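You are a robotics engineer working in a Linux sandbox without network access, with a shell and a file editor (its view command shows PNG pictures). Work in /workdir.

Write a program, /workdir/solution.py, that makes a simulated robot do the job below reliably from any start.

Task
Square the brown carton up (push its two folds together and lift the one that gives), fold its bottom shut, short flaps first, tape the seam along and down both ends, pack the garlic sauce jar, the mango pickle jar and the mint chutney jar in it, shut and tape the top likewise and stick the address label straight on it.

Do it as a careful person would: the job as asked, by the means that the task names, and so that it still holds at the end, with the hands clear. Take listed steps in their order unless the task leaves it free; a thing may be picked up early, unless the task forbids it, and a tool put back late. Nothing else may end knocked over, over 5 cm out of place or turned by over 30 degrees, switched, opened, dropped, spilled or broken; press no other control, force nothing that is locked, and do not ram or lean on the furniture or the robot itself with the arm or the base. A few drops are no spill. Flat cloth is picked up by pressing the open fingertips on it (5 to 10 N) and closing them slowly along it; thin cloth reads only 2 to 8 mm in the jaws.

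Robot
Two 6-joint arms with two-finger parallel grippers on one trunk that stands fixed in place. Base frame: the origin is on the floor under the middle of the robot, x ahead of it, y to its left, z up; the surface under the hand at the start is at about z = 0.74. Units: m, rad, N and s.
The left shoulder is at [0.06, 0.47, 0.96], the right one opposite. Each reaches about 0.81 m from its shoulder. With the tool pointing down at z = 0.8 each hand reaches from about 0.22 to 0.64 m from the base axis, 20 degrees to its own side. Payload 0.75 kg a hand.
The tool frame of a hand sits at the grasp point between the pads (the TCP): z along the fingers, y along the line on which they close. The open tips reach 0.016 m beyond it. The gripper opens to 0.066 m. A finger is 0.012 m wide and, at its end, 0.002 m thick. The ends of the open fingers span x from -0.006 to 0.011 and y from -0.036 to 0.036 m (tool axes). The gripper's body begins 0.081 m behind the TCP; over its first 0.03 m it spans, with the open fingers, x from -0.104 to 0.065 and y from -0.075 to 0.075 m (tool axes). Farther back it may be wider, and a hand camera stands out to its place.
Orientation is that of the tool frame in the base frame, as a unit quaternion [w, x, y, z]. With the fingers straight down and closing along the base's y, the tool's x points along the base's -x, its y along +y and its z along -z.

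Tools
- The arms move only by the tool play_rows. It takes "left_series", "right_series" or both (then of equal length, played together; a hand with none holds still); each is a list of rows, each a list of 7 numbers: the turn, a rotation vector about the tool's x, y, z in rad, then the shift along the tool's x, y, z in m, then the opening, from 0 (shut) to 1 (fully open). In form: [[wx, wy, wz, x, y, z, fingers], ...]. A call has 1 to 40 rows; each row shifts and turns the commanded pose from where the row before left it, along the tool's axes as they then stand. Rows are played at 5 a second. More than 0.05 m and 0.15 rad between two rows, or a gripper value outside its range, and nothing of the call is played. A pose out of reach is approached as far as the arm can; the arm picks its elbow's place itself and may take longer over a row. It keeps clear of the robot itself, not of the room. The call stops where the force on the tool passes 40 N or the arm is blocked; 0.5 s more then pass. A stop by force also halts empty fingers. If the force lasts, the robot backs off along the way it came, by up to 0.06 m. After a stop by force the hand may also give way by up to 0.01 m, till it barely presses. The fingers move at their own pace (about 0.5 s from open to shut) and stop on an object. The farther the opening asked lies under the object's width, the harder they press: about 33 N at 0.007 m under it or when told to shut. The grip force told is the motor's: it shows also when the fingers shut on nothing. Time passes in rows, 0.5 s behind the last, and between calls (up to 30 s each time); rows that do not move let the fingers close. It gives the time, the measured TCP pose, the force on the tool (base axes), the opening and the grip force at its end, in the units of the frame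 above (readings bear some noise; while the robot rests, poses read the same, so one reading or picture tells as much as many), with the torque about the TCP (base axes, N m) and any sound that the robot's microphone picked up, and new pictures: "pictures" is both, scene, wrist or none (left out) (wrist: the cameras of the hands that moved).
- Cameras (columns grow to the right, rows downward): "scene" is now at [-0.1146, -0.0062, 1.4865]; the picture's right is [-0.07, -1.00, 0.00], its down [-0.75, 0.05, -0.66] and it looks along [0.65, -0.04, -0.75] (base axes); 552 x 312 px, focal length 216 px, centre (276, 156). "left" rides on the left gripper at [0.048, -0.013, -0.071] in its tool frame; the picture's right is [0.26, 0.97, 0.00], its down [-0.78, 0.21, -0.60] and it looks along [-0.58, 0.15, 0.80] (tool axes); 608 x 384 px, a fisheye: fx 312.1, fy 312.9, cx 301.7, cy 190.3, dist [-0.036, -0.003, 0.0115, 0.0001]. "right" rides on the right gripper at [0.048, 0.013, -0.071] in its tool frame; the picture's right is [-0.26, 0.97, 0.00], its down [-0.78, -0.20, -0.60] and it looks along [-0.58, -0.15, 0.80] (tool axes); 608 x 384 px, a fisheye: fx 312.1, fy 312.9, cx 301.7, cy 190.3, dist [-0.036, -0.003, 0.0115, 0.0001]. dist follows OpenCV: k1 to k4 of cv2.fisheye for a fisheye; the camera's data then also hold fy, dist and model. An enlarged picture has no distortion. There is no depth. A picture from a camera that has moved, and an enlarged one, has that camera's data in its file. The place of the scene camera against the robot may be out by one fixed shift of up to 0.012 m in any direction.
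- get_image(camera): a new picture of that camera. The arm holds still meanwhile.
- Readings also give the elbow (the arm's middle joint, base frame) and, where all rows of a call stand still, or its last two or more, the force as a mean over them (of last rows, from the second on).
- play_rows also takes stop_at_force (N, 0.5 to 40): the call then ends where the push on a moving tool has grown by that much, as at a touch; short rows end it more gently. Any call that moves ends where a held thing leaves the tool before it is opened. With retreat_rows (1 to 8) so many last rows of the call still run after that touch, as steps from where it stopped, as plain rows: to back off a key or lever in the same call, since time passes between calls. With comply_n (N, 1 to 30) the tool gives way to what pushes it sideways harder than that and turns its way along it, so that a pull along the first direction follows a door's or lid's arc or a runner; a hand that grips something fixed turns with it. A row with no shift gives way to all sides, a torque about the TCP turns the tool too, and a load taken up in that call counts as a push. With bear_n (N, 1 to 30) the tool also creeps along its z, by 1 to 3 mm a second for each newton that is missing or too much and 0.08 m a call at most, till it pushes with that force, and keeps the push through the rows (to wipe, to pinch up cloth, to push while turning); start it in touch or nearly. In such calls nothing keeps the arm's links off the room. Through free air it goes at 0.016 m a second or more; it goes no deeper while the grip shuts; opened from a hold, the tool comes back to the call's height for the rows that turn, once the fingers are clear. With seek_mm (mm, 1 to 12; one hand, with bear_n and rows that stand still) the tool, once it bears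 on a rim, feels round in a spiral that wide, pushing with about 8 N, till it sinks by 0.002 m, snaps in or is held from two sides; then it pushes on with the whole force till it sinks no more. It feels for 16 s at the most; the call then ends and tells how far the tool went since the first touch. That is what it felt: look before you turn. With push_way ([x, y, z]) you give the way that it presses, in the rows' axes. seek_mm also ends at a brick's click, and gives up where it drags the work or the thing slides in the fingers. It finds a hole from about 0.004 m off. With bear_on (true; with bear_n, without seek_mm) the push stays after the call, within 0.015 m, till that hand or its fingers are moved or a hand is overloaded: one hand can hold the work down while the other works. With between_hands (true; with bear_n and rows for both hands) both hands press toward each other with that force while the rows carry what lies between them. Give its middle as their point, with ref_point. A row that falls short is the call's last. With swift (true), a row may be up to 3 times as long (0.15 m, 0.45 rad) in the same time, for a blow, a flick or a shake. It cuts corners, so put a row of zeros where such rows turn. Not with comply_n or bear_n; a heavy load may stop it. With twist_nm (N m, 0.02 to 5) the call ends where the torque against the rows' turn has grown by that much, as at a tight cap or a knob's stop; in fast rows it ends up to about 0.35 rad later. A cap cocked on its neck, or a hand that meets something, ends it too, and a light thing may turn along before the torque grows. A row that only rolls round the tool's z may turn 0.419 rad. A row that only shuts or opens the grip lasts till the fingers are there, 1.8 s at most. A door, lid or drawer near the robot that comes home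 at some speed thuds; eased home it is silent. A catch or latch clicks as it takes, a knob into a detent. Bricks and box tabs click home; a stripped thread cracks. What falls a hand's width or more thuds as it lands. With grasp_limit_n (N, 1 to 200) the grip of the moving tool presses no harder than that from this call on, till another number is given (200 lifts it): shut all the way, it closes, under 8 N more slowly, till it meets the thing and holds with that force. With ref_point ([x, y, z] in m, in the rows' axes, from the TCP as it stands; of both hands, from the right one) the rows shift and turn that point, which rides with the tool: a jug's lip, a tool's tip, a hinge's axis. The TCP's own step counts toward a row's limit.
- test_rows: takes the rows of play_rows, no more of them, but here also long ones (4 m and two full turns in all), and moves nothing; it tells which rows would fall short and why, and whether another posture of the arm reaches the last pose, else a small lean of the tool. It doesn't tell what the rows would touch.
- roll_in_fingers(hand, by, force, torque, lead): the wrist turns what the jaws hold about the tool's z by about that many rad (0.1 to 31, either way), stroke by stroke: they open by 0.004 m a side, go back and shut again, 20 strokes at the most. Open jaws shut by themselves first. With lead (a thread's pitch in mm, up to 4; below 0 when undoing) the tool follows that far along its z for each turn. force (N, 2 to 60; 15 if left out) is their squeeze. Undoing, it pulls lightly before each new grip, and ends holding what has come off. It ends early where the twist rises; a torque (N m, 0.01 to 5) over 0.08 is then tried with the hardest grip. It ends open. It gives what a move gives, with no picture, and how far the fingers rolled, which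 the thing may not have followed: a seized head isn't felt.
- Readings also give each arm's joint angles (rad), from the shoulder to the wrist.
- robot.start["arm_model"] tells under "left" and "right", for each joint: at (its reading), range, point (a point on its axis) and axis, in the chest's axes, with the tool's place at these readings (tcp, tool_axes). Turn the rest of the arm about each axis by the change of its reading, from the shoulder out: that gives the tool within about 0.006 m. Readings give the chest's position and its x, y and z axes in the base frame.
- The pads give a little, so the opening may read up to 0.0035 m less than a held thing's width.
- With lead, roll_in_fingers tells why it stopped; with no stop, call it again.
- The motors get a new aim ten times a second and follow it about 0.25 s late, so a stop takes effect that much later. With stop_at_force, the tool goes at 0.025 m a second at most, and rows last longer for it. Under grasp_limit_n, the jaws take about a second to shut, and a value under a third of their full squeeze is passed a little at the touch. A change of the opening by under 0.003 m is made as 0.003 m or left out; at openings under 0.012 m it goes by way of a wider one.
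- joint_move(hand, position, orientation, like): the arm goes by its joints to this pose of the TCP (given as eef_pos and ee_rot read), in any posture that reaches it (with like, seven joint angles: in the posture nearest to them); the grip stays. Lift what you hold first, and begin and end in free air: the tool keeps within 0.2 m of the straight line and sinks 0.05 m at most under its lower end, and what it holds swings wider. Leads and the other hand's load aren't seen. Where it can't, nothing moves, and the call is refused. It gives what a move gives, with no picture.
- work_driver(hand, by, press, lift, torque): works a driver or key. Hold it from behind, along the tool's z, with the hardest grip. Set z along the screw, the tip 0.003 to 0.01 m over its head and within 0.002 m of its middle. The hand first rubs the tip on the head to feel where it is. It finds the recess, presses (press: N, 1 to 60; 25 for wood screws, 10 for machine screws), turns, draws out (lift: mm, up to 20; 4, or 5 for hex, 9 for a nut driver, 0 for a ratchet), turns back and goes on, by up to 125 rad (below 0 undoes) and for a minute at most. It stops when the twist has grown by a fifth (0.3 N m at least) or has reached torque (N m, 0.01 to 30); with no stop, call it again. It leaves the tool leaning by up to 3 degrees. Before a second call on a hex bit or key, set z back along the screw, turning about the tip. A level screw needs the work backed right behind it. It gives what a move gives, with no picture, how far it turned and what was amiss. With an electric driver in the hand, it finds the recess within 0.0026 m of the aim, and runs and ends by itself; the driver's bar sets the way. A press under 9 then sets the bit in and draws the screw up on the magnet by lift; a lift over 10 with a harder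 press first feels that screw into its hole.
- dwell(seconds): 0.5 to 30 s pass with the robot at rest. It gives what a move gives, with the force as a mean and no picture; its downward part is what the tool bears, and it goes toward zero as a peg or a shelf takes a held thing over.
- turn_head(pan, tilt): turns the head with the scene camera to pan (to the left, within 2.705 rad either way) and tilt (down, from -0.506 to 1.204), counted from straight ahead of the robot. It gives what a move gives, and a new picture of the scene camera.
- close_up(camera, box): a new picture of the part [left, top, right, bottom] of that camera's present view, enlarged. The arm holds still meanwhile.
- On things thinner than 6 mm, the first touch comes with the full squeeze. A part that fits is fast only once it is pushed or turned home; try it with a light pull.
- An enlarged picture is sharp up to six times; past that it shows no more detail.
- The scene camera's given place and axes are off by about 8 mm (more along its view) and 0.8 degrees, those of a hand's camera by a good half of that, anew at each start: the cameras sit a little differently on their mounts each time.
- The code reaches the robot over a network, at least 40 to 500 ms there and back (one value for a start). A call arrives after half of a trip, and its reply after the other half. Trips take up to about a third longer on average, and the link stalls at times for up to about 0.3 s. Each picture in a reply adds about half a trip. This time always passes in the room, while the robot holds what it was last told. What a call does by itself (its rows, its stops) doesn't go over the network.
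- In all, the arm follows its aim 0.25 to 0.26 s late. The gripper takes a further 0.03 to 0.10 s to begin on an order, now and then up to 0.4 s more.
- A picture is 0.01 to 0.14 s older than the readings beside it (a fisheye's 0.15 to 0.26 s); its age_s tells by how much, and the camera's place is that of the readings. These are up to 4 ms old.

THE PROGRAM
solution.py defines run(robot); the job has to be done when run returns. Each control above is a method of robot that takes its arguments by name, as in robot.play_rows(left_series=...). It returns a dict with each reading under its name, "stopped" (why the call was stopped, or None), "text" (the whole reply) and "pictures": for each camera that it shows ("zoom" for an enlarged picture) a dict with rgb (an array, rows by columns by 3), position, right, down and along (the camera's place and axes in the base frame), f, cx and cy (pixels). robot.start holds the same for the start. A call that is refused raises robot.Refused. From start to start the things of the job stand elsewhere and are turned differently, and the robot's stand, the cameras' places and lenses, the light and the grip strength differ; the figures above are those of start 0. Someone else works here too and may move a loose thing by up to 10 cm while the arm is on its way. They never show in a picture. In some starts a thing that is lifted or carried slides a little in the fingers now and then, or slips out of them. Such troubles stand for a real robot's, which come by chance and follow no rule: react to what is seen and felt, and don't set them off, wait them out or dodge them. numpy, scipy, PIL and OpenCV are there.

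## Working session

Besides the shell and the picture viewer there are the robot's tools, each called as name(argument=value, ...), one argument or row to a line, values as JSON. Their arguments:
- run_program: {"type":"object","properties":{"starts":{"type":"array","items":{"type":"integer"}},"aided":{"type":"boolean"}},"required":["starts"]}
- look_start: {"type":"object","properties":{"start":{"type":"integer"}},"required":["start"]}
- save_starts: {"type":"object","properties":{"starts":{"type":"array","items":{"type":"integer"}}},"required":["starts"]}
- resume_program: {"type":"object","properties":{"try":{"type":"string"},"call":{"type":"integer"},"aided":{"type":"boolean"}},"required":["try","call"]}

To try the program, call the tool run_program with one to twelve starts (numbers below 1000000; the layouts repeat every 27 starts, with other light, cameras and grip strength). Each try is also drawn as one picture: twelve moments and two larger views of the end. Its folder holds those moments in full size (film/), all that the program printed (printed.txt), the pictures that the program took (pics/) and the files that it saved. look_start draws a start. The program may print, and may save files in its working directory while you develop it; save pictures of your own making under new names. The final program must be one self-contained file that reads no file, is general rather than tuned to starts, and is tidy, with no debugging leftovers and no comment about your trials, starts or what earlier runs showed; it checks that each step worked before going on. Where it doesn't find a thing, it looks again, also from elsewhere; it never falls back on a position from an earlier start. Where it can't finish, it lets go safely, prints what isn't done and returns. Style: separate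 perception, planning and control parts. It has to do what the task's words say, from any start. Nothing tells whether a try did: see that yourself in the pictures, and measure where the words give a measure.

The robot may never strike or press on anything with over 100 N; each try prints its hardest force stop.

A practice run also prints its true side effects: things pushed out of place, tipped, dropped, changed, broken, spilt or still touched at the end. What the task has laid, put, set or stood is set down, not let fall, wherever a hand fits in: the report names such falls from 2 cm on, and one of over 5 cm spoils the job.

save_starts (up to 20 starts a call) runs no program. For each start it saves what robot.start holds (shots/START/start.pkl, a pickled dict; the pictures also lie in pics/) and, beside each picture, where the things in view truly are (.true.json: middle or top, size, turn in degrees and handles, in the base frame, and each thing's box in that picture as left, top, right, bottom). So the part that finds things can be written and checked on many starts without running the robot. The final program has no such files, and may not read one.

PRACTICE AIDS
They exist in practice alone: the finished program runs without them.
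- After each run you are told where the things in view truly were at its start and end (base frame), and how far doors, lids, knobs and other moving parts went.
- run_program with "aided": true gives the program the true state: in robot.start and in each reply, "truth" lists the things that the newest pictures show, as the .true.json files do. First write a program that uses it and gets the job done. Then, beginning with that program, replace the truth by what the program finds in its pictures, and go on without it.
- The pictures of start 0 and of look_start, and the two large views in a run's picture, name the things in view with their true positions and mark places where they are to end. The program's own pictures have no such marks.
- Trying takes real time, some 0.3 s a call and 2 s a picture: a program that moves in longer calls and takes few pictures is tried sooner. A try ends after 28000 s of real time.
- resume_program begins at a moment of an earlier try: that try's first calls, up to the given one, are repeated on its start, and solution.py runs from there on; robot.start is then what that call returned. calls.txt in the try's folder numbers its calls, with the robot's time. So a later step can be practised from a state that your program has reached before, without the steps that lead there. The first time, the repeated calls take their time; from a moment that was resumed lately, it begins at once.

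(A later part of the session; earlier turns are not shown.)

```bash
cd /workdir; cat src/f_table.py; cat wrap.py; cat tmp/h_hook.py
```

```text
from e_see import *

# ======================================================================
# Perception: the cameras and the table
# ======================================================================

class Eyes:
    """Takes pictures, and gives them as views from where the cameras truly are."""

    def __init__(self, robot, arms):
        self.robot, self.arms = robot, arms
        self.calibration = self.lens = self.tint = None

    def open(self):
        """Turn the head to the table, and learn its colour in each camera."""
        start = self.robot.start
        mounts = {h: np.linalg.inv(read_pose(start, h)) @ camera_pose(start["pictures"][h]) for h in HANDS}
        pictures = {"scene": self.arms.take(self.robot.turn_head(pan=-0.1, tilt=0.9))["pictures"]["scene"]}
        self.calibration = Calibration(mounts, camera_pose(pictures["scene"]))
        pictures.update({h: self._picture(h) for h in HANDS})
        self.lens = {name: View(picture, None, 0.0) for name, picture in pictures.items()}
        pictures["scene"] = self._picture("scene", *WHOLE_TABLE)
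        self.tint = {name: table_tint([picture]) for name, picture in pictures.items()}

    def joints(self, name):
        return None if name == "scene" else self.arms.read_joints(name)

    def place(self, name):
        return self.calibration.camera(name, self.joints(name))

    def _picture(self, name, point=None, half=None):
        if point is None or name != "scene":
            return self.arms.take(self.robot.get_image(camera=name))["pictures"][name]
        lens, T = self.lens[name], self.place(name)
        size = np.array(lens.rgb.shape[1::-1])
        reach = np.minimum(half * lens.f[0] / np.linalg.norm(point - T[:3, 3]) * size / size[0], size / 2)
        centre = np.clip(lens.project(point, T), reach, size - reach)
        box = np.clip(np.r_[centre - reach, centre + reach], 0, np.r_[size, size])
        return self.arms.take(self.robot.close_up(camera=name, box=box.tolist()))["pictures"]["zoom"]

    def look(self, name, point=None, half=None):
        """A view through a camera; through the scene camera, of this much to either side of a point."""
        picture = self._picture(name, point, half)
        given = self.calibration.given_scene if name == "scene" else camera_pose(picture)
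        return View(picture, self.place(name) @ np.linalg.inv(given) @ camera_pose(picture), self.tint[name])


WHOLE_TABLE = (np.array([0.48, -0.08, 0.76]), 0.85)
BOARD_SIZE, LABEL_HEIGHT = np.array([0.23, 0.11, 0.009]), 0.075
UNSEEN = [standing([0.7, 0], 0, [1.0, 2.4, 0.11]), standing([0.9, -0.1], 0, [0.6, 0.9, 0.28])]
CLUTTER = [standing([0.7, 0.8], 0, [0.5, 0.7, 0.04]), standing([0.7, -1.0], 0, [1.0, 0.7, 0.05]), standing([1.0, 0], 0, [0.44, 2.4, 0.14])]


class Table:
    """Where the things on the table were last seen."""

    def __init__(self, eyes):
        self.eyes = eyes
        self.edge = self.carton = self.gun = self.label = self.board = self.leaflet = None
        self.jars, self.packed = {}, []
        self.perhaps = []

    # ---- as obstacles

    def jar_posts(self, but=()):
        return [jar_post(foot) for name, foot in self.jars.items() if name not in (*but, *self.eyes.arms.held())]

    def blocks(self, but=()):
        """Blocks round all things but the carton, those named and those in the hands."""
        blocks = CLUTTER + self.jar_posts(but)
        if "board" not in but:
            blocks.append(standing(self.board[:3, 3], yaw_of(self.board[:3, 0]), BOARD_SIZE))
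        blocks.append(Block(self.leaflet @ pose([0.0965, 0, 0.121], rot(Y, 30)), [0.046, 0.42, 0.306]))
        feeder = apply(self.label, [0.033 if "label" in but else 0.021, 0, 0])
        blocks.append(standing(feeder, yaw_of(self.label[:3, 0]), [0.118 if "label" in but else 0.142, 0.12, LABEL_HEIGHT - 0.004 * ("label" in but)]))
        if "tape gun" not in (*but, *self.eyes.arms.held()):
            blocks += gun_blocks(self.gun)
        return blocks

    def all_blocks(self, but=()):
        return UNSEEN if self.carton is None else self.blocks(but) + [self.carton.block()]

    # ---- finding things

    def locate(self, look, T, within, turn):
        """The pose of a thing that was within this distance and turn of T. If it is not seen there, look wider, and from the hands."""
        for camera, reach in (("scene", within), ("scene", within + 0.15), ("left", within + 0.15), ("right", within + 0.15)):
            U = look.find(self.eyes.look(camera, T[:3, 3], max(1.9 * (look.size + reach), 0.2)), T, reach, turn)
            if U is not None and camera == "scene" and reach > 0.05:
                closer = look.find(self.eyes.look(camera, U[:3, 3], max(1.6 * look.size, 0.2)), U, 0.03, 7)
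                U = U if closer is None else closer
            if U is not None:
                return U
        raise Trouble(f"the {look.name} is not to be seen")

    def survey(self):
        """Find everything, knowing only which part of the table each thing is kept on."""
        view = self.eyes.look("scene", *WHOLE_TABLE)
        self.edge = find_edge(view)

        def anywhere(look, middle, within, turn):
            T = pose(middle, np.eye(3))
            U = look.find(view, T, within, turn)
            return self.locate(look, T, within, turn) if U is None else self.locate(look, U, 0.03, 7)

        self.leaflet = anywhere(LEAFLET_LOOK, [0.7, -0.1, TABLE], 0.25, 35)
        self.gun = anywhere(GUN_LOOK, [0.47, -0.44, GUN_HEIGHT], 0.22, 56)
        self.label = anywhere(LABEL_LOOK, [0.54, 0.23, TABLE + LABEL_HEIGHT], 0.22, 56)
        self.jars = {name: anywhere(look, [0.38, 0.24, TABLE + BOARD_SIZE[2]], 0.25, 0)[:3, 3] for name, look in JAR_LOOKS.items()}
        feet = np.array(list(self.jars.values()))
        row = np.linalg.svd(feet - feet.mean(axis=0))[2][0]
        self.board = pose([*feet.mean(axis=0)[:2], TABLE], rot(Z, yaw_of(row)))
        self.carton = lying_flat([0.45, -0.1], -90)
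        self.find_carton(0.3, 60, sure=0.3)

    def ground(self, point):
        """The spot under a point where a jar would stand."""
        on_board = (np.abs(apply(np.linalg.inv(self.board), point)[:2]) < BOARD_SIZE[:2] / 2).all()
        return np.array([point[0], point[1], TABLE + BOARD_SIZE[2] * on_board])

    def find_jar(self, name, hand=None):
        """Find a jar again, through a hand's camera if that sees it. Gives how far it was from where it was thought to be."""
        old = self.jars[name]
        look, T = JAR_LOOKS[name], pose(old, np.eye(3))
        U = look.find(self.eyes.look(hand), T, 0.05, 0) if hand else None
        U = self.locate(look, T, 0.03, 0) if U is None else U
        if self.ground(U[:3, 3])[2] != old[2]:
            U = self.locate(look, pose(self.ground(U[:3, 3]), np.eye(3)), 0.03, 0)
        self.jars[name] = U[:3, 3]
        return float(np.linalg.norm(self.jars[name] - old))

    def confirm_packed(self, name, foot, hand):
        """See that a jar stands on this spot in the carton."""
        T = pose(foot, np.eye(3))
        if all(JAR_LOOKS[name].find(self.eyes.look(camera, foot, 0.2), T, 0.04, 0) is None for camera in (hand, "scene")):
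            raise Trouble(f"the {name} is not to be seen in the carton")
        del self.jars[name]
        self.packed.append(name)

    def spots(self):
        """Spots between the arms where a jar can stand, on the table or on the board."""
        grid = np.array([self.ground([x, y, 0]) for x in np.arange(self.edge + 0.045, 0.5, 0.02) for y in np.arange(-0.1, 0.13, 0.02)])
        beyond = (np.abs(apply(np.linalg.inv(self.board), grid)[:, :2]) - BOARD_SIZE[:2] / 2).max(axis=1)
        return grid[np.abs(beyond) > JAR_RADIUS + 0.008]

    def find_gun(self, hand=None):
        old = self.gun
        U = GUN_LOOK.find(self.eyes.look(hand), old, 0.04, 7) if hand else None
        self.gun = self.locate(GUN_LOOK, old, 0.03, 35) if U is None else U
        return float(np.linalg.norm(apply(self.gun, GUN_GRIP[:3, 3]) - apply(old, GUN_GRIP[:3, 3])))

    def find_label(self, hand=None):
        old = self.label
        U = LABEL_LOOK.find(self.eyes.look(hand), old, 0.03, 7) if hand else None
        self.label = self.locate(LABEL_LOOK, old, 0.03, 35) if U is None else U
        return float(np.linalg.norm(apply(self.label, LABEL_PINCH) - apply(old, LABEL_PINCH)))

    def expect(self, carton, *others):
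        """Note how the carton is going to be, and how else it may turn out."""
        self.carton, self.perhaps = carton, others

    def find_carton(self, within=0.05, turn=28, sure=0.72):
        """Find the carton again, within this distance and turn of a state that it is expected in, till so much of its outline matches."""
        states, matches = [self.carton, *self.perhaps], [(None, 0.0)]
        for camera, reach, swing in (("scene", within, turn), ("scene", within + 0.15, 90), ("left", 0.2, 90), ("right", 0.2, 90)):
            view = self.view_of_carton(None, camera, 1.8 * max(reach - 0.05, 0))
            found = [search_carton(view, state, reach, np.linspace(-swing, swing, 2 * (swing // 7) + 1)) for state in states]
            found = [c for c, score in sorted(found, key=lambda f: -f[1])[:3] if score > 0.4]
            if found and camera == "scene" and reach > 0.05:
                view = self.view_of_carton(found[0])
            matches += [match_carton(view, c) for c in found]
            carton, share = max(matches, key=lambda match: match[1])
            if share > (sure if (camera, reach) == ("scene", within) else 0.7 * sure):
                return self.expect(carton)
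        raise Trouble("the carton is not to be seen as it should be")

    def find_all(self):
        for name in self.jars:
            self.find_jar(name)
        self.find_gun()
        self.find_carton()

    def view_of_carton(self, carton=None, camera="scene", more=0.0):
        carton = carton or self.carton
        return self.eyes.look(camera, carton.middle(), 1.35 * np.linalg.norm(carton.block().half) + more)

    def carton_is_still(self):
        """Whether what the hands leave to be seen of the carton is where it was."""
        carton, share = fit_carton(self.view_of_carton(), self.carton, 0.008)
        return share > 0.25 and alike(carton.K, self.carton.K)

    def confirm_label(self, place):
        """See that the label lies straight at this place on the carton."""
        seen = LABEL_LOOK.find(self.eyes.look("scene", place[:3, 3], 0.2), place, 0.04, 21)
        if seen is None or not alike(seen, pose(seen[:3, 3], place[:3, :3]), 1.4):
            raise Trouble("the label is not seen to lie straight on the carton")
"""Development wrapper round build/sol.py: logs, saves states (st/CALL.pkl), resumes (cfg.json), records replies for replay."""
import sys,json,pickle,time,os,traceback,functools
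sys.path.insert(0,os.environ.get('SOL','/workdir/build'))
import sol
from sol import *
np.set_printoptions(precision=4,suppress=True,linewidth=190)
class G:robot=None;job=None;step=0;depth=0;out=None;save=True
def log(*a):
    r=G.robot;line='%4d %5.0f '%(r.n,r.t)+'  '*G.depth+' '.join(map(str,a))
    if G.out is None:G.out=open('log.txt','a')
    G.out.write(line+'\n');G.out.flush()
class Proxy:
    def __init__(s,robot,n=0):
        s.r=robot;s.start=robot.start;s.Refused=robot.Refused;s.n=n;s.t=0;s.truth={};s.now=[];s.note(robot.start);s.rec=None
        if G.save:s.rec=open('replies.pkl','wb');s.record('start',{},robot.start)
    def record(s,name,kw,r):
        if s.rec:pickle.dump((s.n,name,kw,r if isinstance(r,str) else {**r,'pictures':{k:{a:b for a,b in v.items() if a!='rgb'} for k,v in (r.get('pictures') or {}).items()}}),s.rec);s.rec.flush()
    def note(s,r):
        s.t=r.get('time_s',s.t)
        if r.get('truth'):s.now=r['truth'];s.truth.update({t['name']:t for t in s.now})
    def __getattr__(s,name):
        def call(**kw):
            if s.t>getattr(G,'limit',1e9):raise Stop
            s.n+=1
            try:r=getattr(s.r,name)(**kw)
            except s.Refused as e:log('REFUSED',name,str(e)[:200]);s.record(name,kw,str(e));raise
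            s.note(r);s.record(name,kw,r)
            if r.get('stopped'):log('STOPPED',r['stopped'][:200])
            h=[x for x in re.findall(r'heard: (.*)',r.get('text','')) if x!='rip']
            if h:log('heard',*h)
            return r
        return call
class Pk(pickle.Pickler):
    def persistent_id(s,o):
        if isinstance(o,Proxy):return 'robot'
        if isinstance(o,np.ndarray) and o.size>50000:return ('a',o.shape)
class Un(pickle.Unpickler):
    def persistent_load(s,p):return G.robot if p=='robot' else np.zeros(p[1],np.uint8)
def save():
    if G.save:
        os.makedirs('st',exist_ok=True)
        with open('st/%d.pkl'%G.robot.n,'wb') as f:Pk(f).dump((G.job,G.step,G.robot.n,G.robot.truth))
def true_carton(truth):
    L={t['name'][13:]:t for t in truth if t['name'].startswith('brown carton') and 'inside' not in t['name']}
    sq=[t['now'] if n!='back wall' else 180-t['now'] for n,t in L.items() if n in('left wall','right wall','back wall')]
    if not sq:return None
    th=np.radians(sq[0]);e=np.array([np.cos(th),-np.sin(th),0])*0.07
    mid={'':np.array([0,0.0018,0])-e,'front':np.array([0,0.0018,0])-e,'back':e-[0,0.0018,0],'left':np.array([-0.1068,0,0]),'right':np.array([0.1068,0,0])}
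    M=[];P=[]
    for n,t in L.items():
        w=n.split()
        if not w or w[1]=='wall':M.append(mid[w[0] if w else '']);P.append(t['centre'])
        else:M.append(mid[w[0]]+Z*0.0505*(1 if w[1]=='top' else -1));P.append(t['pivot'])
    M=np.array(M);P=np.array(P);U,S,V=np.linalg.svd((P-P.mean(0)).T@(M-M.mean(0)));R=U@np.diag([1,1,np.linalg.det(U@V)])@V
    return pose(P.mean(0)-R@M.mean(0),R),sq[0],{''.join(w[0] for w in n.split()[:2]):round(t['now']) for n,t in L.items() if 'flap' in n and abs(t['now'])>1}
def mm(v):return '('+' '.join('%.0f'%(x*1e3) for x in v)+')'
def desc(c):return '%s y%.1f sq%.0f %s up%s lo%s'%(mm(c.middle()),c.yaw(),c.square,'stands' if c.stands() else 'lies',[int(round(a)) for a in c.upper],[int(round(a)) for a in c.lower])
def truth_line():
    t=true_carton(G.robot.now)
    return '' if t is None else '| TRUE %s y%.1f z%s sq%.0f %s'%(mm(t[0][:3,3]),yaw_of(t[0][:3,0]),t[0][:3,2].round(2),t[1],' '.join('%s%d'%kv for kv in sorted(t[2].items())))
def thing(name):
    t=[t for t in G.robot.now if t['name']==name]
    return '| TRUE %s y%.1f tilt%g'%(mm(t[0]['centre']),t[0]['yaw'],t[0]['tilt']) if t else ''
def short(a):
    if isinstance(a,Way):return '%s:%s:%.2f'%(a.hand[0],re.sub(r'np\.\w+|\s','',str(a.note))[:40] if not isinstance(a.note,(np.ndarray,Tube)) else '',a.merit)
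    if isinstance(a,Carton):return desc(a)
    if isinstance(a,Station):return [k for k,v in vars(sol).items() if v is a][0]
    if isinstance(a,np.ndarray):return mm(a[:3,3]) if a.shape==(4,4) else mm(a) if a.shape==(3,) else '.'
    if isinstance(a,(list,tuple)):return '['+' '.join(short(x) for x in a[:4])+']'
    if isinstance(a,(float,np.floating)):return '%.4g'%a
    return str(a) if isinstance(a,(str,int,bool,np.bool_,type(None))) else '.'
def watch(cls,name,after=None,enter=False,saves=False):
    if not hasattr(cls,name):return
    f=getattr(cls,name)
    @functools.wraps(f)
    def g(s,*a,**k):
        if enter:log('>',name,*map(short,a));G.depth+=1
        t0=time.process_time()
        try:r=f(s,*a,**k)
        finally:G.depth-=enter
        dt=time.process_time()-t0
        if after:
            x=after(s,r,*a,**k)
            if x is not None:log(name,x,'[%.0fs]'%dt if dt>3 else '')
        if saves:save()
        return r
    setattr(cls,name,g)
for n in 'bring carry fold_shorts hook_longs fold_longs take_jar stand_jar take_gun lay_gun peel_label recover give_up start move_gun_aside withdraw'.split():watch(Job,n,enter=True)
watch(Table,'find_carton',lambda s,r,*a,**k:desc(s.carton)+' '+truth_line(),saves=True)
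watch(Table,'carton_is_still',lambda s,r:None if r else 'NO '+truth_line())
watch(Table,'find_jar',lambda s,r,name,hand=None:'%s %s %s moved %.1f %s'%(name,hand,mm(s.jars[name]),r*1e3,thing(name)))
watch(Table,'find_gun',lambda s,r,hand=None:'%s %s y%.1f moved %.1f %s'%(hand,mm(s.gun[:3,3]),yaw_of(s.gun[:3,0]),r*1e3,thing('red tape gun')))
watch(Table,'find_label',lambda s,r,hand=None:'%s %s y%.1f moved %.1f %s'%(hand,mm(s.label[:3,3]),yaw_of(s.label[:3,0]),r*1e3,thing('address label')))
watch(Table,'confirm_packed',lambda s,r,name,foot,hand:'%s %s %s'%(name,mm(foot),thing(name)))
watch(Table,'confirm_label',lambda s,r,place:'%s y%.1f %s'%(mm(place[:3,3]),yaw_of(place[:3,0]),thing('address label')))
watch(Station,'place',lambda s,r,*a:short(r))
watch(Calibration,'add',lambda s,r,name,*a:None if r else name+' not found')
watch(Job,'look_round',lambda s,r:'zero L%s R%s looks %d'%(*(np.degrees(s.arms.arm[h].zero).round(1) for h in HANDS),len(s.eyes.calibration.looks)))
watch(Job,'touch_folds',lambda s,r,tube,sq:'slack %s right z %.1f miss %.1f'%(mm(tube.slack),(s.arms.spot('right',tube.TIPS['right'])[2]-TABLE)*1e3,s.arms.miss('right')[2]*1e3))
watch(Job,'lift_fold',lambda s,r,*a:'%s below %.4f'%(r,s.below_fold))
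watch(Job,'gun_grip',lambda s,r:'%s beta %.1f gap %.4f'%(mm(r[:3,3]),np.degrees(np.arctan2(r[0,2],-r[2,2])),s.arms.gap('right')))
watch(Job,'roll_tape',lambda s,r,lid,a,b=None:'%s..%s missing %s'%(a,b,[i for i in Lid.CELLS if a<=i<(b or 99) and i not in s.taped]))
watch(Arms,'grasp',lambda s,r,hand,name,*a,**k:'%s %s gap %.4f miss %s'%(hand,name,s.gap(hand),mm(s.miss(hand))))
watch(Arms,'settle',lambda s,r,hand,*a,**k:None if r or (np.linalg.norm(s.miss(hand))<0.003 and 'along' not in k) else '%s FAILED miss %s'%(hand,mm(s.miss(hand))))
watch(Arms,'insist',lambda s,r,*a,**k:{h:round(v,3) for h,v in r.items()})
class Stop(BaseException):pass
_attempt=Job.attempt
def attempt(s,name,step,*a,**k):
    i=G.order=getattr(G,'order',-1)+1
    if i<G.step:return True
    if i>=G.until:raise Stop
    G.step=i;log('==',name);save();ok=_attempt(s,name,step,*a,**k);G.times.append('%d:%.0f'%(i,G.robot.t));return ok
Job.attempt=attempt
def _print(*a):
    log('PRINT',*a);print('[%d]'%G.robot.n,*[str(x)[:110] for x in a]);G.most=getattr(G,'most',99)-1
    if G.most<0:raise Stop
sol.print=_print
def run(robot,cfg=None):
    cfg=cfg or json.load(open('/workdir/cfg.json'));G.until=cfg.get('until',99);G.times=[];G.robot=Proxy(robot);print(time.strftime('%H:%M:%S'),end=' ')
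    p=robot.start.get('pictures',{}).get('zoom')
    G.most=cfg.get('troubles',5);G.limit=cfg.get('limit',1500)
    if robot.start.get('time_s',0)>0:
        for c in cfg['resumes']:
            d,n=c['at'];d='/workdir/runs/'+d
            with open(d+'/replies.pkl','rb') as f:
                while True:
                    rec=pickle.load(f)
                    if rec[0]==n:break
            if abs(float([l for l in open(d+'/calls.txt') if l.split()[0]==str(n)][0].split()[1])-robot.start['time_s'])<0.06 and (p is None or np.allclose(np.r_[rec[3]['pictures']['zoom']['along'],rec[3]['pictures']['zoom']['f']],np.r_[p['along'],p['f']])):cfg={**c,'resume':'%s/st/%d.pkl'%(d,n)};G.until=cfg.get('until',99);break
        else:raise SystemError('no state')
    if cfg.get('hook'):exec(open(cfg['hook']).read(),globals())
    try:
        if cfg.get('resume'):
            G.job,G.step,G.robot.n,G.robot.truth=Un(open(cfg['resume'],'rb')).load();G.step=cfg.get('step',G.step)
            if cfg.get('first'):exec(cfg['first'],{**globals(),'job':G.job})
        else:G.job=Job(G.robot)
        G.job.run()
    except Stop:
        log('stop')
        if G.order==G.until:G.step=G.until;save()
    except Exception:log('CRASH',traceback.format_exc());print('CRASH',traceback.format_exc()[-400:])
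    print('steps',*G.times,'cpu %.0f'%time.process_time(),time.strftime('%H:%M:%S'))

def step_log(cls,name,line):
    """log a line after each call of an Arms method"""
    watch(cls,name,lambda s,r,*a,**k:line(s))
def lidline(arms):
    Ti=np.linalg.inv(Lid(G.job.table.carton).T);G.robot.now=arms.reading.get('truth',[])
    return ' '.join('%s e%s F%s g%.0f'%(h[0],mm(Ti[:3,:3]@arms.miss(h)),np.round(arms.reading[h+'_wrist_force']).astype(int),arms.gap(h)*1e3) for h in HANDS)+re.sub(r'z\[.*?\]','',truth_line())
def traced(name):
    f=getattr(Job,name)
    def g(s,*a,**k):
        G.lid=getattr(G,'lid',0)+1
        try:return f(s,*a,**k)
        finally:G.lid-=1
    setattr(Job,name,g)
for n in ('hook_longs','fold_longs'):traced(n)
watch(Arms,'follow',lambda s,r,*a,**k:lidline(s) if getattr(G,'lid',0) and (k.get('left') is not None and k.get('right') is not None) else None)
```

```bash
cd /workdir; sed -n '/== folding/,/== taping/p' runs/085_start223/log.txt | grep -v "find_jar\|find_gun\|> start\|> bring" | sed 's/ lo\[[0-9, ]*\]//; s/z\[.*\]//; s/  */ /g' | cut -c1-190 | head -70
```

```text
 127 245 == folding the bottom shut
 127 245 place [(360 -75 861) y-92.0 sq83 lies up[0, 0, 0, 0] 0.2745] [6s]
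 127 245 > carry (360 -75 861) y-92.0 sq83 lies up[0, 0, 0, 0]
 131 262 grasp right carton gap 0.0024 miss (-0 1 1) 
 137 274 find_carton (371 -77 861) y-92.5 sq98 stands up[0, 0, -2, 1] | TRUE (375 -77 861) y-92.8 sq82 bb-1 
 137 274 > fold_shorts
 143 293 find_carton (370 -76 861) y-91.1 sq91 stands up[2, 48, -3, 46] | TRUE (374 -76 861) y-91.1 sq88 bb-1 rb45 
 143 293 > hook_longs
 147 304 follow l e(0 -1 3) F[ 1 -1 5] g66 r e(-1 -1 3) F[3 0 6] g66| TRUE (374 -76 861) y-91.3 sq88 bb-1 lb52 rb56 
 148 306 follow l e(2 -0 11) F[-1 1 9] g66 r e(-2 -0 10) F[ 4 0 13] g66| TRUE (375 -76 861) y-91.4 sq88 bb-1 lb97 rb97 
 149 308 follow l e(5 -2 18) F[-8 10 10] g66 r e(-2 3 18) F[14 6 8] g66| TRUE (378 -79 861) y-88.3 sq87 bb10 fb14 lb96 rb95 
 150 309 follow l e(8 -5 22) F[-12 9 13] g63 r e(-3 4 21) F[16 8 10] g64| TRUE (377 -79 861) y-88.3 sq87 bb15 fb18 lb95 rb95 
 151 311 STOPPED stopped in row 1 (left hand): the held thing left the tool; the commanded pose is now the measured one
 154 314 follow l e(14 -14 27) F[-12 0 18] g50 r e(-4 10 24) F[ 8 5 18] g50| TRUE (375 -81 861) y-89.4 sq87 bb23 fb24 ft1 lb94 rb94 
 155 316 STOPPED stopped in row 2 (left hand): the held thing left the tool; the commanded pose is now the measured one
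 158 319 follow l e(19 -16 31) F[-7 -8 20] g36 r e(-3 14 27) F[15 4 24] g34| TRUE (375 -83 861) y-92.4 sq87 bb38 fb36 lb94 rb94 
 159 320 follow l e(8 -5 16) F[ 6 -11 1] g57 r e(-0 6 14) F[-9 -6 12] g56| TRUE (378 -80 861) y-96.1 sq88 bb17 fb19 lb94 rb94 
 160 324 follow l e(1 0 -1) F[ 0 -2 -8] g65 r e(0 0 -1) F[-1 2 -8] g65| TRUE (377 -79 861) y-100.4 sq90 bb16 fb16 lb79 rb79 
 162 329 find_carton (373 -79 861) y-100.1 sq90 stands up[19, 80, 14, 82] | TRUE (377 -79 861) y-100.4 sq90 bb16 fb16 rb79 
 162 329 > hook_longs
 166 340 follow l e(1 -1 -0) F[ 2 -1 4] g65 r e(-1 -0 1) F[ 3 -1 6] g65| TRUE (377 -79 861) y-100.4 sq90 bb16 fb16 lb79 rb79 
 167 342 follow l e(3 2 10) F[ 1 0 10] g65 r e(-3 0 9) F[ 4 -1 13] g65| TRUE (377 -79 861) y-100.5 sq90 bb16 fb16 lb105 rb97 
 168 343 follow l e(3 6 18) F[-5 6 9] g65 r e(-4 -0 18) F[9 3 9] g65| TRUE (380 -79 861) y-99.2 sq89 bb16 fb22 lb101 rb95 
 169 345 follow l e(5 5 22) F[-8 8 13] g61 r e(-6 2 21) F[7 3 9] g61| TRUE (380 -79 861) y-98.8 sq89 bb22 fb25 lb100 rb94 
 170 346 follow l e(11 -3 26) F[-14 7 16] g49 r e(-6 6 24) F[17 10 11] g50| TRUE (379 -81 861) y-99.1 sq87 bb30 fb32 lb99 rb94 
 171 348 follow l e(16 -7 29) F[-17 4 16] g35 r e(-7 9 27) F[18 10 10] g36| TRUE (377 -81 861) y-100.0 sq87 bb43 fb47 lb98 rb94 
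 172 349 follow l e(7 -2 15) F[ 9 -14 2] g57 r e(-3 4 15) F[-12 -6 14] g57| TRUE (379 -80 861) y-102.0 sq87 bb20 fb22 lb99 rb94 
 173 353 follow l e(-0 1 -1) F[ 0 -1 -8] g65 r e(0 -0 -1) F[ 0 1 -8] g65| TRUE (380 -78 861) y-106.7 sq90 bb19 fb20 lb82 rb81 
 175 357 find_carton (375 -79 861) y-106.3 sq90 stands up[21, 78, 19, 84] | TRUE (380 -79 861) y-106.6 sq90 bb19 fb20 rb81 
 175 357 > hook_longs
 179 368 follow l e(0 0 0) F[2 0 6] g65 r e(-2 -1 1) F[3 0 6] g65| TRUE (380 -78 861) y-106.7 sq90 bb19 fb20 lb82 rb81 
 180 370 follow l e(2 2 9) F[ 1 0 10] g64 r e(-2 1 9) F[ 1 -3 16] g65| TRUE (380 -79 861) y-106.7 sq90 bb19 fb20 lb98 rb97 
 181 371 follow l e(2 6 17) F[-5 6 11] g65 r e(-4 -1 17) F[4 3 9] g65| TRUE (382 -79 861) y-105.7 sq89 bb19 fb25 lb95 rb95 
 182 373 follow l e(3 6 22) F[-5 4 15] g62 r e(-5 0 21) F[ 8 4 11] g61| TRUE (382 -79 861) y-105.5 sq89 bb23 fb29 lb95 rb94 
 183 374 follow l e(10 -1 26) F[-14 7 16] g50 r e(-6 7 24) F[18 10 10] g49| TRUE (382 -80 861) y-105.5 sq87 bb31 fb35 lb94 rb94 
 184 376 follow l e(15 -3 30) F[-17 7 17] g34 r e(-8 9 27) F[17 10 11] g34| TRUE (381 -81 861) y-106.2 sq87 bb45 fb52 lb94 rb93 
 185 377 follow l e(7 -0 16) F[ 10 -12 3] g58 r e(-2 4 14) F[-12 -7 14] g56| TRUE (382 -80 861) y-108.5 sq88 bb21 fb26 lb94 rb94 
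 186 381 follow l e(-1 1 -2) F[ 0 -1 -7] g66 r e(0 0 -2) F[-1 2 -8] g65| TRUE (381 -79 861) y-111.2 sq90 bb20 fb22 lb82 rb82 
 188 386 find_carton (374 -79 861) y-111.0 sq90 stands up[21, 76, 21, 84] | TRUE (381 -79 861) y-111.1 sq90 bb20 fb22 rb82 
 188 386 > hook_longs
 191 398 follow l e(0 -1 1) F[ 2 -1 5] g66 r e(-1 -1 -0) F[0 1 4] g65| TRUE (381 -79 861) y-111.2 sq90 bb20 fb22 lb82 rb82 
 192 400 follow l e(2 2 9) F[ 1 1 10] g65 r e(-2 1 9) F[ 2 -1 14] g64| TRUE (382 -80 861) y-111.4 sq90 bb20 fb22 lb98 rb97 
 193 402 follow l e(2 6 18) F[-3 5 11] g65 r e(-4 -2 17) F[ 6 4 11] g64| TRUE (383 -80 861) y-110.4 sq89 bb21 fb22 lb95 rb94 
 194 403 follow l e(2 7 22) F[-7 5 13] g61 r e(-5 -0 21) F[6 7 8] g62| TRUE (383 -80 861) y-110.3 sq89 bb24 fb28 lb94 rb94 
 195 405 follow l e(7 1 26) F[-12 7 16] g49 r e(-6 6 24) F[16 10 10] g49| TRUE (382 -81 861) y-109.8 sq87 bb32 fb37 lb95 rb94 
 196 406 follow l e(11 -1 30) F[-15 7 17] g34 r e(-7 8 27) F[18 11 10] g35| TRUE (381 -82 861) y-110.6 sq87 bb48 fb51 lb95 rb93 
 197 408 follow l e(6 -1 15) F[ 11 -13 4] g57 r e(-3 3 15) F[-11 -8 13] g57| TRUE (382 -81 861) y-112.2 sq88 bb24 fb25 lb94 rb94 
 198 411 follow l e(0 0 -1) F[ 0 -1 -8] g66 r e(1 -0 -1) F[ 0 2 -8] g65| TRUE (381 -81 861) y-114.6 sq90 bb22 fb24 lb83 rb82 
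 200 419 find_carton (373 -81 861) y-114.4 sq90 stands up[23, 72, 23, 84] | TRUE (380 -81 861) y-114.5 sq90 bb22 fb24 rb82 
 200 419 > fold_longs
 203 429 follow l e(7 -9 14) F[-21 22 9] g0 r e(5 25 14) F[24 -4 4] g0| TRUE (387 -90 861) y-118.4 sq90 bb28 fb28 ft-1 lb83 rb83 
 204 431 follow l e(0 0 -3) F[ 11 -12 -3] g0 r e(1 -1 -2) F[-13 -5 -2] g0| TRUE (341 -65 868) y-120.1 sq90 bb22 fb22 ft2 lb82 rb82 
 208 436 find_carton (319 1 861) y-131.5 sq89 stands up[20, 56, 21, 83] | TRUE (327 0 860) y-131.4 sq90 bb21 fb21 lb82 rb82 
 208 436 place [(375 -60 861) y-92.0 sq89 stands up[20, 56, 21, 83] 0.4165] 
 208 436 > carry (375 -60 861) y-92.0 sq89 stands up[20, 56, 21, 83]
 214 451 grasp right carton gap 0.0024 miss (0 1 -1) 
 220 461 find_carton (383 -62 861) y-92.1 sq90 stands up[23, 80, 17, 80] | TRUE (388 -62 861) y-92.4 sq90 bb20 fb20 rb81 
 220 461 > hook_longs
 223 472 follow l e(0 -1 1) F[ 2 -1 5] g66 r e(-0 -1 -1) F[3 1 5] g66| TRUE (387 -62 861) y-92.4 sq90 bb20 bt2 fb20 lb81 rb81 
 224 474 follow l e(2 1 10) F[ 0 1 10] g66 r e(-2 1 11) F[ 5 -2 13] g66| TRUE (388 -62 861) y-92.1 sq90 bb20 bt2 fb20 lb98 rb105 
 225 476 follow l e(3 5 18) F[-3 6 10] g66 r e(-4 -1 19) F[9 4 8] g65| TRUE (389 -62 861) y-91.4 sq89 bb20 bt2 fb26 lb95 rb100 
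 226 477 follow l e(4 6 23) F[-6 7 14] g62 r e(-5 1 24) F[12 5 11] g65| TRUE (389 -62 861) y-91.3 sq89 bb20 bt2 fb31 lb95 rb99 
 227 479 follow l e(8 -2 26) F[-11 6 16] g50 r e(-6 3 25) F[14 9 10] g49| TRUE (387 -63 861) y-90.8 sq88 bb28 fb39 lb94 rb98 
 228 480 follow l e(12 -6 30) F[-11 2 19] g35 r e(-8 5 28) F[17 12 11] g36| TRUE (386 -64 861) y-91.7 sq87 bb42 fb52 lb94 rb98 
 229 482 follow l e(5 -2 15) F[ 7 -12 2] g57 r e(-2 2 15) F[-11 -4 12] g56| TRUE (389 -65 861) y-93.5 sq88 bb23 fb28 lb94 rb99 
 230 485 follow l e(-0 0 -1) F[ 0 -2 -7] g64 r e(1 -1 -1) F[ 0 1 -9] g64| TRUE (388 -66 861) y-97.1 sq90 bb22 fb25 lb83 rb82 
 232 492 find_carton (383 -65 861) y-96.7 sq90 stands up[25, 82, 21, 86] | TRUE (387 -66 861) y-97.0 sq90 bb22 fb25 rb82 
 232 492 > fold_longs
 235 501 follow l e(10 -14 12) F[-12 8 7] g0 r e(6 16 12) F[18 4 1] g0| TRUE (392 -74 861) y-100.5 sq90 bb32 fb32 lb84 rb84 
 236 504 follow l e(0 0 -1) F[ 10 -12 -5] g0 r e(1 -1 -1) F[-16 -8 -2] g0| TRUE (391 -69 861) y-100.9 sq90 bb22 fb25 lb83 rb82 
```

```bash
cd /workdir; for s in 217 219 242; do echo "#### $s"; sed -n '/== taping/,/== turning/p' runs/085_start$s/log.txt | grep -v "find_jar\|> start\|> bring" | sed 's/ lo\[[0-9, -]*\]//; s/z\[.*\]//; s/  */ /g' | cut -c1-170 | head -24; done
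```

```text
#### 217
 393 634 == taping the bottom
 393 634 place [(395 -115 861) y-39.0 sq90 stands up[45, 82, 44, 90] 0.75] 
 393 634 > carry (395 -115 861) y-39.0 sq90 stands up[45, 82, 44, 90]
 395 642 PRINT Trouble in taping the bottom: a pose was out of reach
 395 642 > recover
 395 642 > withdraw left
 404 648 find_gun None (455 -517 769) y26.1 moved 0.1 | TRUE (459 -518 769) y26.0 tilt0 
 405 648 find_carton (384 -102 861) y-105.4 sq90 stands up[45, 82, 44, 86] | TRUE (385 -103 861) y-105.4 sq90 bb43 fb42 lb86 rb86 
 405 648 place [(395 -115 861) y-39.0 sq90 stands up[45, 82, 44, 86] 0.75] 
 405 648 > carry (395 -115 861) y-39.0 sq90 stands up[45, 82, 44, 86]
 409 661 grasp left carton gap 0.0024 miss (-1 0 0) 
 415 674 find_carton (396 -116 861) y-39.0 sq91 stands up[42, 88, 42, 86] | TRUE (401 -116 860) y-39.3 sq90 bb43 fb42 lb86 rb86 
 415 674 > take_gun
 419 685 find_gun right (455 -518 769) y26.8 moved 1.1 | TRUE (459 -518 769) y26.0 tilt0 
 425 692 find_gun right (456 -517 769) y26.7 moved 0.6 | TRUE (460 -518 769) y26.0 tilt0 
 427 694 grasp right tape gun gap 0.0221 miss (-1 1 0) 
 430 696 gun_grip (-43 -17 -9) beta 37.5 gap 0.0218 
 435 710 gun_grip (-41 -17 -7) beta 35.0 gap 0.0218 
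 436 714 roll_tape 1..2 missing [] 
 439 716 gun_grip (-44 -17 -6) beta 37.4 gap 0.0218 
 459 741 roll_tape 2..12 missing [2, 3, 8, 10, 11] 
 462 750 gun_grip (-48 -18 -6) beta 37.1 gap 0.0218 
 481 772 roll_tape 12..19 missing [12, 13, 14, 15, 17, 18] 
 485 779 gun_grip (-41 -17 -7) beta 35.0 gap 0.0238 
#### 219
 206 391 == taping the bottom
 206 391 place [(395 -115 861) y-39.0 sq89 stands up[44, 80, 40, 88] 0.75] 
 206 391 > carry (395 -115 861) y-39.0 sq89 stands up[44, 80, 40, 88]
 213 407 grasp left carton gap 0.0025 miss (3 -0 3) 
 219 422 find_carton (395 -116 861) y-38.9 sq91 stands up[42, 89, 42, 88] | TRUE (394 -120 860) y-40.2 sq90 bb43 fb42 lb86 rb86 
 219 422 > take_gun
 221 430 find_gun right (441 -389 769) y-11.4 moved 2.7 | TRUE (437 -395 769) y-13.0 tilt0 
 223 432 find_gun right (442 -390 769) y-11.8 moved 1.2 | TRUE (437 -395 769) y-13.0 tilt0 
 225 435 grasp right tape gun gap 0.0220 miss (3 -0 1) 
 228 437 gun_grip (-37 -16 -7) beta 36.6 gap 0.0218 
 236 453 gun_grip (-40 -16 -5) beta 36.9 gap 0.0218 
 237 457 roll_tape 1..2 missing [] 
 238 457 gun_grip (-40 -16 -5) beta 36.9 gap 0.0218 
 259 483 roll_tape 2..12 missing [2, 4, 8, 10, 11] 
 262 493 gun_grip (-44 -19 -2) beta 37.1 gap 0.0260 
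 283 517 roll_tape 12..19 missing [12, 13, 14, 15, 16, 17, 18] 
 287 524 gun_grip (-43 -19 -3) beta 38.9 gap 0.0259 
 291 530 roll_tape 19..23 missing [] 
 295 535 settle right FAILED miss (0 1 14) 
 296 535 gun_grip (-38 -17 -6) beta 35.0 gap 0.0282 
 302 542 STOPPED stopped in row 1 (right hand): the arm was blocked; the commanded pose is now the measured one
 303 543 PRINT Trouble in taping the bottom: stopped in row 1 (right hand): the arm was blocked
 303 543 > recover
 303 543 > withdraw left right
#### 242
 332 659 == taping the bottom
 332 659 place [(380 -130 861) y-39.0 sq90 stands up[45, 88, 44, 86] 0.75] 
 332 659 > carry (380 -130 861) y-39.0 sq90 stands up[45, 88, 44, 86]
 336 670 grasp right carton gap 0.0024 miss (1 -0 2) 
 342 681 find_carton (378 -129 861) y-38.6 sq91 stands up[41, 88, 42, 80] | TRUE (379 -130 861) y-38.9 sq90 bb42 fb41 lb86 rb86 
 342 681 > take_gun
 344 690 find_gun right (421 -533 769) y12.7 moved 0.8 | TRUE (422 -534 769) y11.0 tilt0 
 349 696 find_gun right (421 -532 769) y12.7 moved 0.7 | TRUE (422 -534 769) y11.0 tilt0 
 351 700 grasp right tape gun gap 0.0218 miss (1 -1 1) 
 354 702 gun_grip (-39 -17 -4) beta 37.6 gap 0.0218 
 361 720 gun_grip (-47 -16 -4) beta 37.1 gap 0.0218 
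 362 723 roll_tape 1..2 missing [] 
 365 726 gun_grip (-47 -16 -4) beta 37.5 gap 0.0218 
 382 752 roll_tape 2..12 missing [2, 9, 10] 
 385 762 gun_grip (-46 -16 -5) beta 36.8 gap 0.0230 
 392 775 roll_tape 12..19 missing [] 
 397 784 gun_grip (-47 -17 -3) beta 34.4 gap 0.0223 
 401 791 roll_tape 19..23 missing [] 
 402 791 gun_grip (-48 -17 -4) beta 34.1 gap 0.0218 
 410 805 heard snap
 410 805 roll_tape 23..None missing [] 
 412 811 > lay_gun (421 -532 769)
 413 811 gun_grip (-47 -16 -5) beta 32.7 gap 0.0221 
 420 827 find_gun right (422 -528 769) y15.6 moved 3.5 | TRUE (423 -528 769) y15.0 tilt0 
```

```bash
cd /workdir; cat rp.py; cat src/a_geometry.py | sed -n '95,210p'
```

```text
"""Offline access to recorded runs."""
import sys,os,glob,pickle
sys.path.insert(0,'/workdir')
import wrap
from wrap import *
G.save=False
def folder(r,n):return '/workdir/runs/%03d_start%d'%(r,n)
@functools.cache
def numbers(d):
    R=records(d);return dict(zip([k for k in R if not isinstance(R[k][2],str) and R[k][2]['pictures']][::-1],sorted({int(f.split('_')[0]) for f in os.listdir(d+'/pics')})[::-1]))
@functools.cache
def records(d):
    out={}
    with open(d+'/replies.pkl','rb') as f:
        while True:
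            try:n,name,kw,r=pickle.load(f)
            except EOFError:return out
            out[n]=(name,kw,r)
def with_rgb(d,n,r):
    if isinstance(r,str):return r
    return {**r,'pictures':{k:{**v,'rgb':cv2.imread('%s/pics/%03d_%s.png'%(d,numbers(d)[n],k))[...,::-1].copy()} for k,v in r['pictures'].items()}}
class Replay:
    """Gives the recorded pictures in order; a motion gives the last reading before the next picture."""
    class Refused(Exception):pass
    def __init__(s,d,n=0):s.d=d;s.R=records(d);s.n=n;s.start=with_rgb(d,0,s.R[0][2]) if n==0 else {}
    def __getattr__(s,name):
        def call(**kw):
            seen=('get_image','close_up','turn_head')
            nxt=min([k for k in s.R if k>s.n and s.R[k][0] in seen],default=None)
            if nxt is None:raise Stop
            if name in seen:
                while s.R[nxt][0]!=name or s.R[nxt][1].get('camera')!=kw.get('camera'):nxt=min(k for k in s.R if k>nxt)
                s.n=nxt;G.robot.n=nxt;return with_rgb(s.d,nxt,s.R[nxt][2])
            k=max(k for k in s.R if k<nxt and not isinstance(s.R[k][2],str) and 'left_eef_pos' in s.R[k][2])
            return {**s.R[k][2],'stopped':None,'text':''}
        return call
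def state(d,n,out=None):
    G.out=out or sys.stdout;G.robot=Proxy(Replay(d,n),n)
    if n==0:G.job=Job(G.robot)
    else:G.job,G.step,G.robot.n,G.robot.truth=Un(open('%s/st/%d.pkl'%(d,n),'rb')).load()
    return G.job
def view_at(job,d,n,R=None):
    """The view of call n under the job's calibration."""
    R=R or records(d);r=with_rgb(d,n,R[n][2]);name=R[n][1].get('camera','scene');p=list(r['pictures'].values())[0];e=job.eyes
    k=max(k for k in R if k<=n and not isinstance(R[k][2],str) and 'left_eef_pos' in R[k][2]);job.arms.reading=R[k][2]
    given=e.calibration.given_scene if name=='scene' else camera_pose(p)
    return View(p,e.place(name)@np.linalg.inv(given)@camera_pose(p),e.tint[name])
def show(ims,cols,name='/workdir/tmp/m.png',scale=1):
    ims=[np.dstack([np.uint8(np.clip(i,0,1)*255)]*3) if i.ndim==2 else i for i in ims];ims=[cv2.resize(i,None,fx=scale,fy=scale,interpolation=cv2.INTER_AREA) for i in ims]
    H=max(i.shape[0] for i in ims);W=max(i.shape[1] for i in ims);ims=[np.pad(i,((0,H-i.shape[0]),(0,W-i.shape[1]),(0,0))) for i in ims];ims+=[ims[0]*0]*(-len(ims)%cols)
    cv2.imwrite(name,np.vstack([np.hstack(ims[i:i+cols]) for i in range(0,len(ims),cols)])[...,::-1])
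def draw(v,c,col=(0,255,255)):
    poses,halves=c.panels();B=Boxes(halves,0.004);W,px,_=B.edges(v,poses);d=W-v.T[:3,3];n=np.linalg.norm(d,axis=1);im=v.rgb.copy()
    for x,y in px[first_hit(v.T[:3,3],d/n[:,None],poses,halves)>n-0.001].round().astype(int):
        if 0<=x<im.shape[1] and 0<=y<im.shape[0]:im[y,x]=col
    return im
def explain(hand,poses,opening,blocks,work=None,load=None):
    for path in joint_paths(hand,poses) or [None]:
        if path is None:print('  no path');continue
        r=[]
        for i,q in enumerate(path):
            b=arm_balls(hand,q,opening,load);r.append([ease(hand,q)/.25,room_gap(b,blocks)/.03,own_gap(hand,b)/.03,(0.01+room_gap(b[FINGERS:FINGERS+len(HAND_BALLS)],[TABLE_TOP]+(work[i] if work else [])))/.03])
        r=np.array(r);print('  ease/room/own/work',r.min(0).round(2),r.argmin(0),'of',len(r),path[0].round(1),path[-1].round(1))


def turned(T, R, about):
    return pose(about + R @ (T[:3, 3] - about), R @ T[:3, :3])


def blend(A, B, t):
    turn = rot_log(A[:3, :3].T @ B[:3, :3])
    return pose(A[:3, 3] + (B[:3, 3] - A[:3, 3]) * t, A[:3, :3] @ rot_exp(turn * t))


def apart(A, B):
    """Distance and angle between two poses."""
    return np.linalg.norm(B[:3, 3] - A[:3, 3]), np.linalg.norm(rot_log(A[:3, :3].T @ B[:3, :3]))


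def alike(A, B, times=1.0):
    """Whether two poses are within a centimetre and a tenth of a radian of each other, or so many times that."""
    distance, angle = apart(A, B)
    return distance < 0.01 * times and angle < 0.1 * times


# ======================================================================
# Arm model
# ======================================================================

SHOULDER = {"left": np.array([0.06, 0.47, 0.96]), "right": np.array([0.06, -0.47, 0.96])}
MIRROR = {"left": -1.0, "right": 1.0}
UPPER_ARM, FOREARM, HAND_LENGTH, ELBOW_SET = 0.3059, 0.300, 0.1997, np.arctan2(0.06, 0.3)
JOINT_LOW = np.array([-3.054, -1.815, 0.035, -3.054, -1.8326, -3.054])
JOINT_HIGH = np.array([3.054, 1.2217, 3.106, 3.054, 2.199, 3.054])
JOINT_STIFFNESS = np.array([300.0, 350.0, 380.0, 90.0, 90.0, 15.0])
JAW = 0.066
TIP = 0.016


def _rz(a):
    c, s = np.cos(a), np.sin(a)
    return np.array([[c, -s, 0], [s, c, 0], [0, 0, 1]])


def _ry(a):
    c, s = np.cos(a), np.sin(a)
    return np.array([[c, 0, s], [0, 1, 0], [-s, 0, c]])


def links(hand, q):
    """Elbow, wrist and tool pose at the joint angles q."""
    m = MIRROR[hand]
    waist = _rz(m * q[0])
    elbow = SHOULDER[hand] + waist @ _ry(q[1] + ELBOW_SET)[:, 2] * UPPER_ARM
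    fore = waist @ _ry(q[1] + q[2])
    wrist = elbow + fore[:, 2] * FOREARM
    R = fore @ _rz(m * q[3]) @ _ry(q[4]) @ _rz(m * q[5])
    return elbow, wrist, pose(wrist + R[:, 2] * HAND_LENGTH, R)


def forward(hand, q):
    return links(hand, q)[2]


def postures(hand, T):
    """The joint angles that reach a pose: wrist bent forward first, then backward."""
    m = MIRROR[hand]
    d = T[:3, 3] - T[:3, 2] * HAND_LENGTH - SHOULDER[hand]
    reach = np.linalg.norm(d)
    if not 0.12 < reach < UPPER_ARM + FOREARM - 0.002:
        return []
    waist, pitch = np.arctan2(d[1], d[0]), np.arctan2(np.hypot(d[0], d[1]), d[2])
    upper = pitch - np.arccos((UPPER_ARM**2 + reach**2 - FOREARM**2) / (2 * UPPER_ARM * reach))
    fore = pitch + np.arccos((FOREARM**2 + reach**2 - UPPER_ARM**2) / (2 * FOREARM * reach))
    M = (_rz(waist) @ _ry(fore)).T @ T[:3, :3]
    return [np.array([m * waist, upper - ELBOW_SET, fore - upper + ELBOW_SET,
                      m * np.arctan2(s * M[1, 2], s * M[0, 2]), s * np.arccos(np.clip(M[2, 2], -1, 1)),
                      m * np.arctan2(s * M[2, 1], -s * M[2, 0])]) for s in (1, -1)]


def inverse(hand, T, near):
    """The joint angles for a pose that follow on from the angles near, or None."""
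    found = postures(hand, T)
    for q in found:
        q[[3, 5]] += 2 * np.pi * np.round((near - q)[[3, 5]] / (2 * np.pi))
    return min(found, key=lambda q: np.abs(q - near).sum(), default=None)


def drawn_in(hand, T, most=0.02):
    """A pose that is just out of reach, drawn toward the shoulder till it is in reach."""
    d = T[:3, 3] - T[:3, 2] * HAND_LENGTH - SHOULDER[hand]
    return shifted(T, -unit(d) * np.clip(np.linalg.norm(d) - (UPPER_ARM + FOREARM - 0.003), 0, most))


def within_limits(q, margin=0.09):
    return q is not None and (q > JOINT_LOW + margin).all() and (q < JOINT_HIGH - margin).all()


def joint_lag(hand, q):
    """How far the soft joints rest from their command: the sag, and half the friction band."""
    m = MIRROR[hand]
    elbow, wrist, T = links(hand, q)
    out = _rz(m * q[0])[:, 0]
    upper, fore, tool = (elbow - SHOULDER[hand]) @ out, (wrist - elbow) @ out, T[:3, 2] @ out
    frame = _rz(m * q[0]) @ _ry(q[1] + q[2])
    weight = np.cross(T[:3, 2], -Z)
    sag = [0.0, 2 + 66 * upper + 42 * fore + 4 * tool, 4.0,
           6 * m * weight @ frame[:, 2], 6 * weight @ (frame @ _rz(m * q[3]))[:, 1], 0.0]
    band = [3.0, 10.4 + 28 * upper + 15.7 * fore, 7.5, 3.3, 4.6, 3.4]
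    return np.array(sag) * 1e-3, np.array(band) * 1e-3


def jacobian(hand, q, spot=(0, 0, 0)):
    """How a spot of the tool shifts (first three rows) and the tool turns with each joint."""
    T, columns = forward(hand, q), []
    for d in np.eye(6) * 1e-5:
        U = forward(hand, q + d)
        columns.append(np.r_[apply(U, spot) - apply(T, spot), rot_log(U[:3, :3] @ T[:3, :3].T)])
    return np.column_stack(columns) / 1e-5
```

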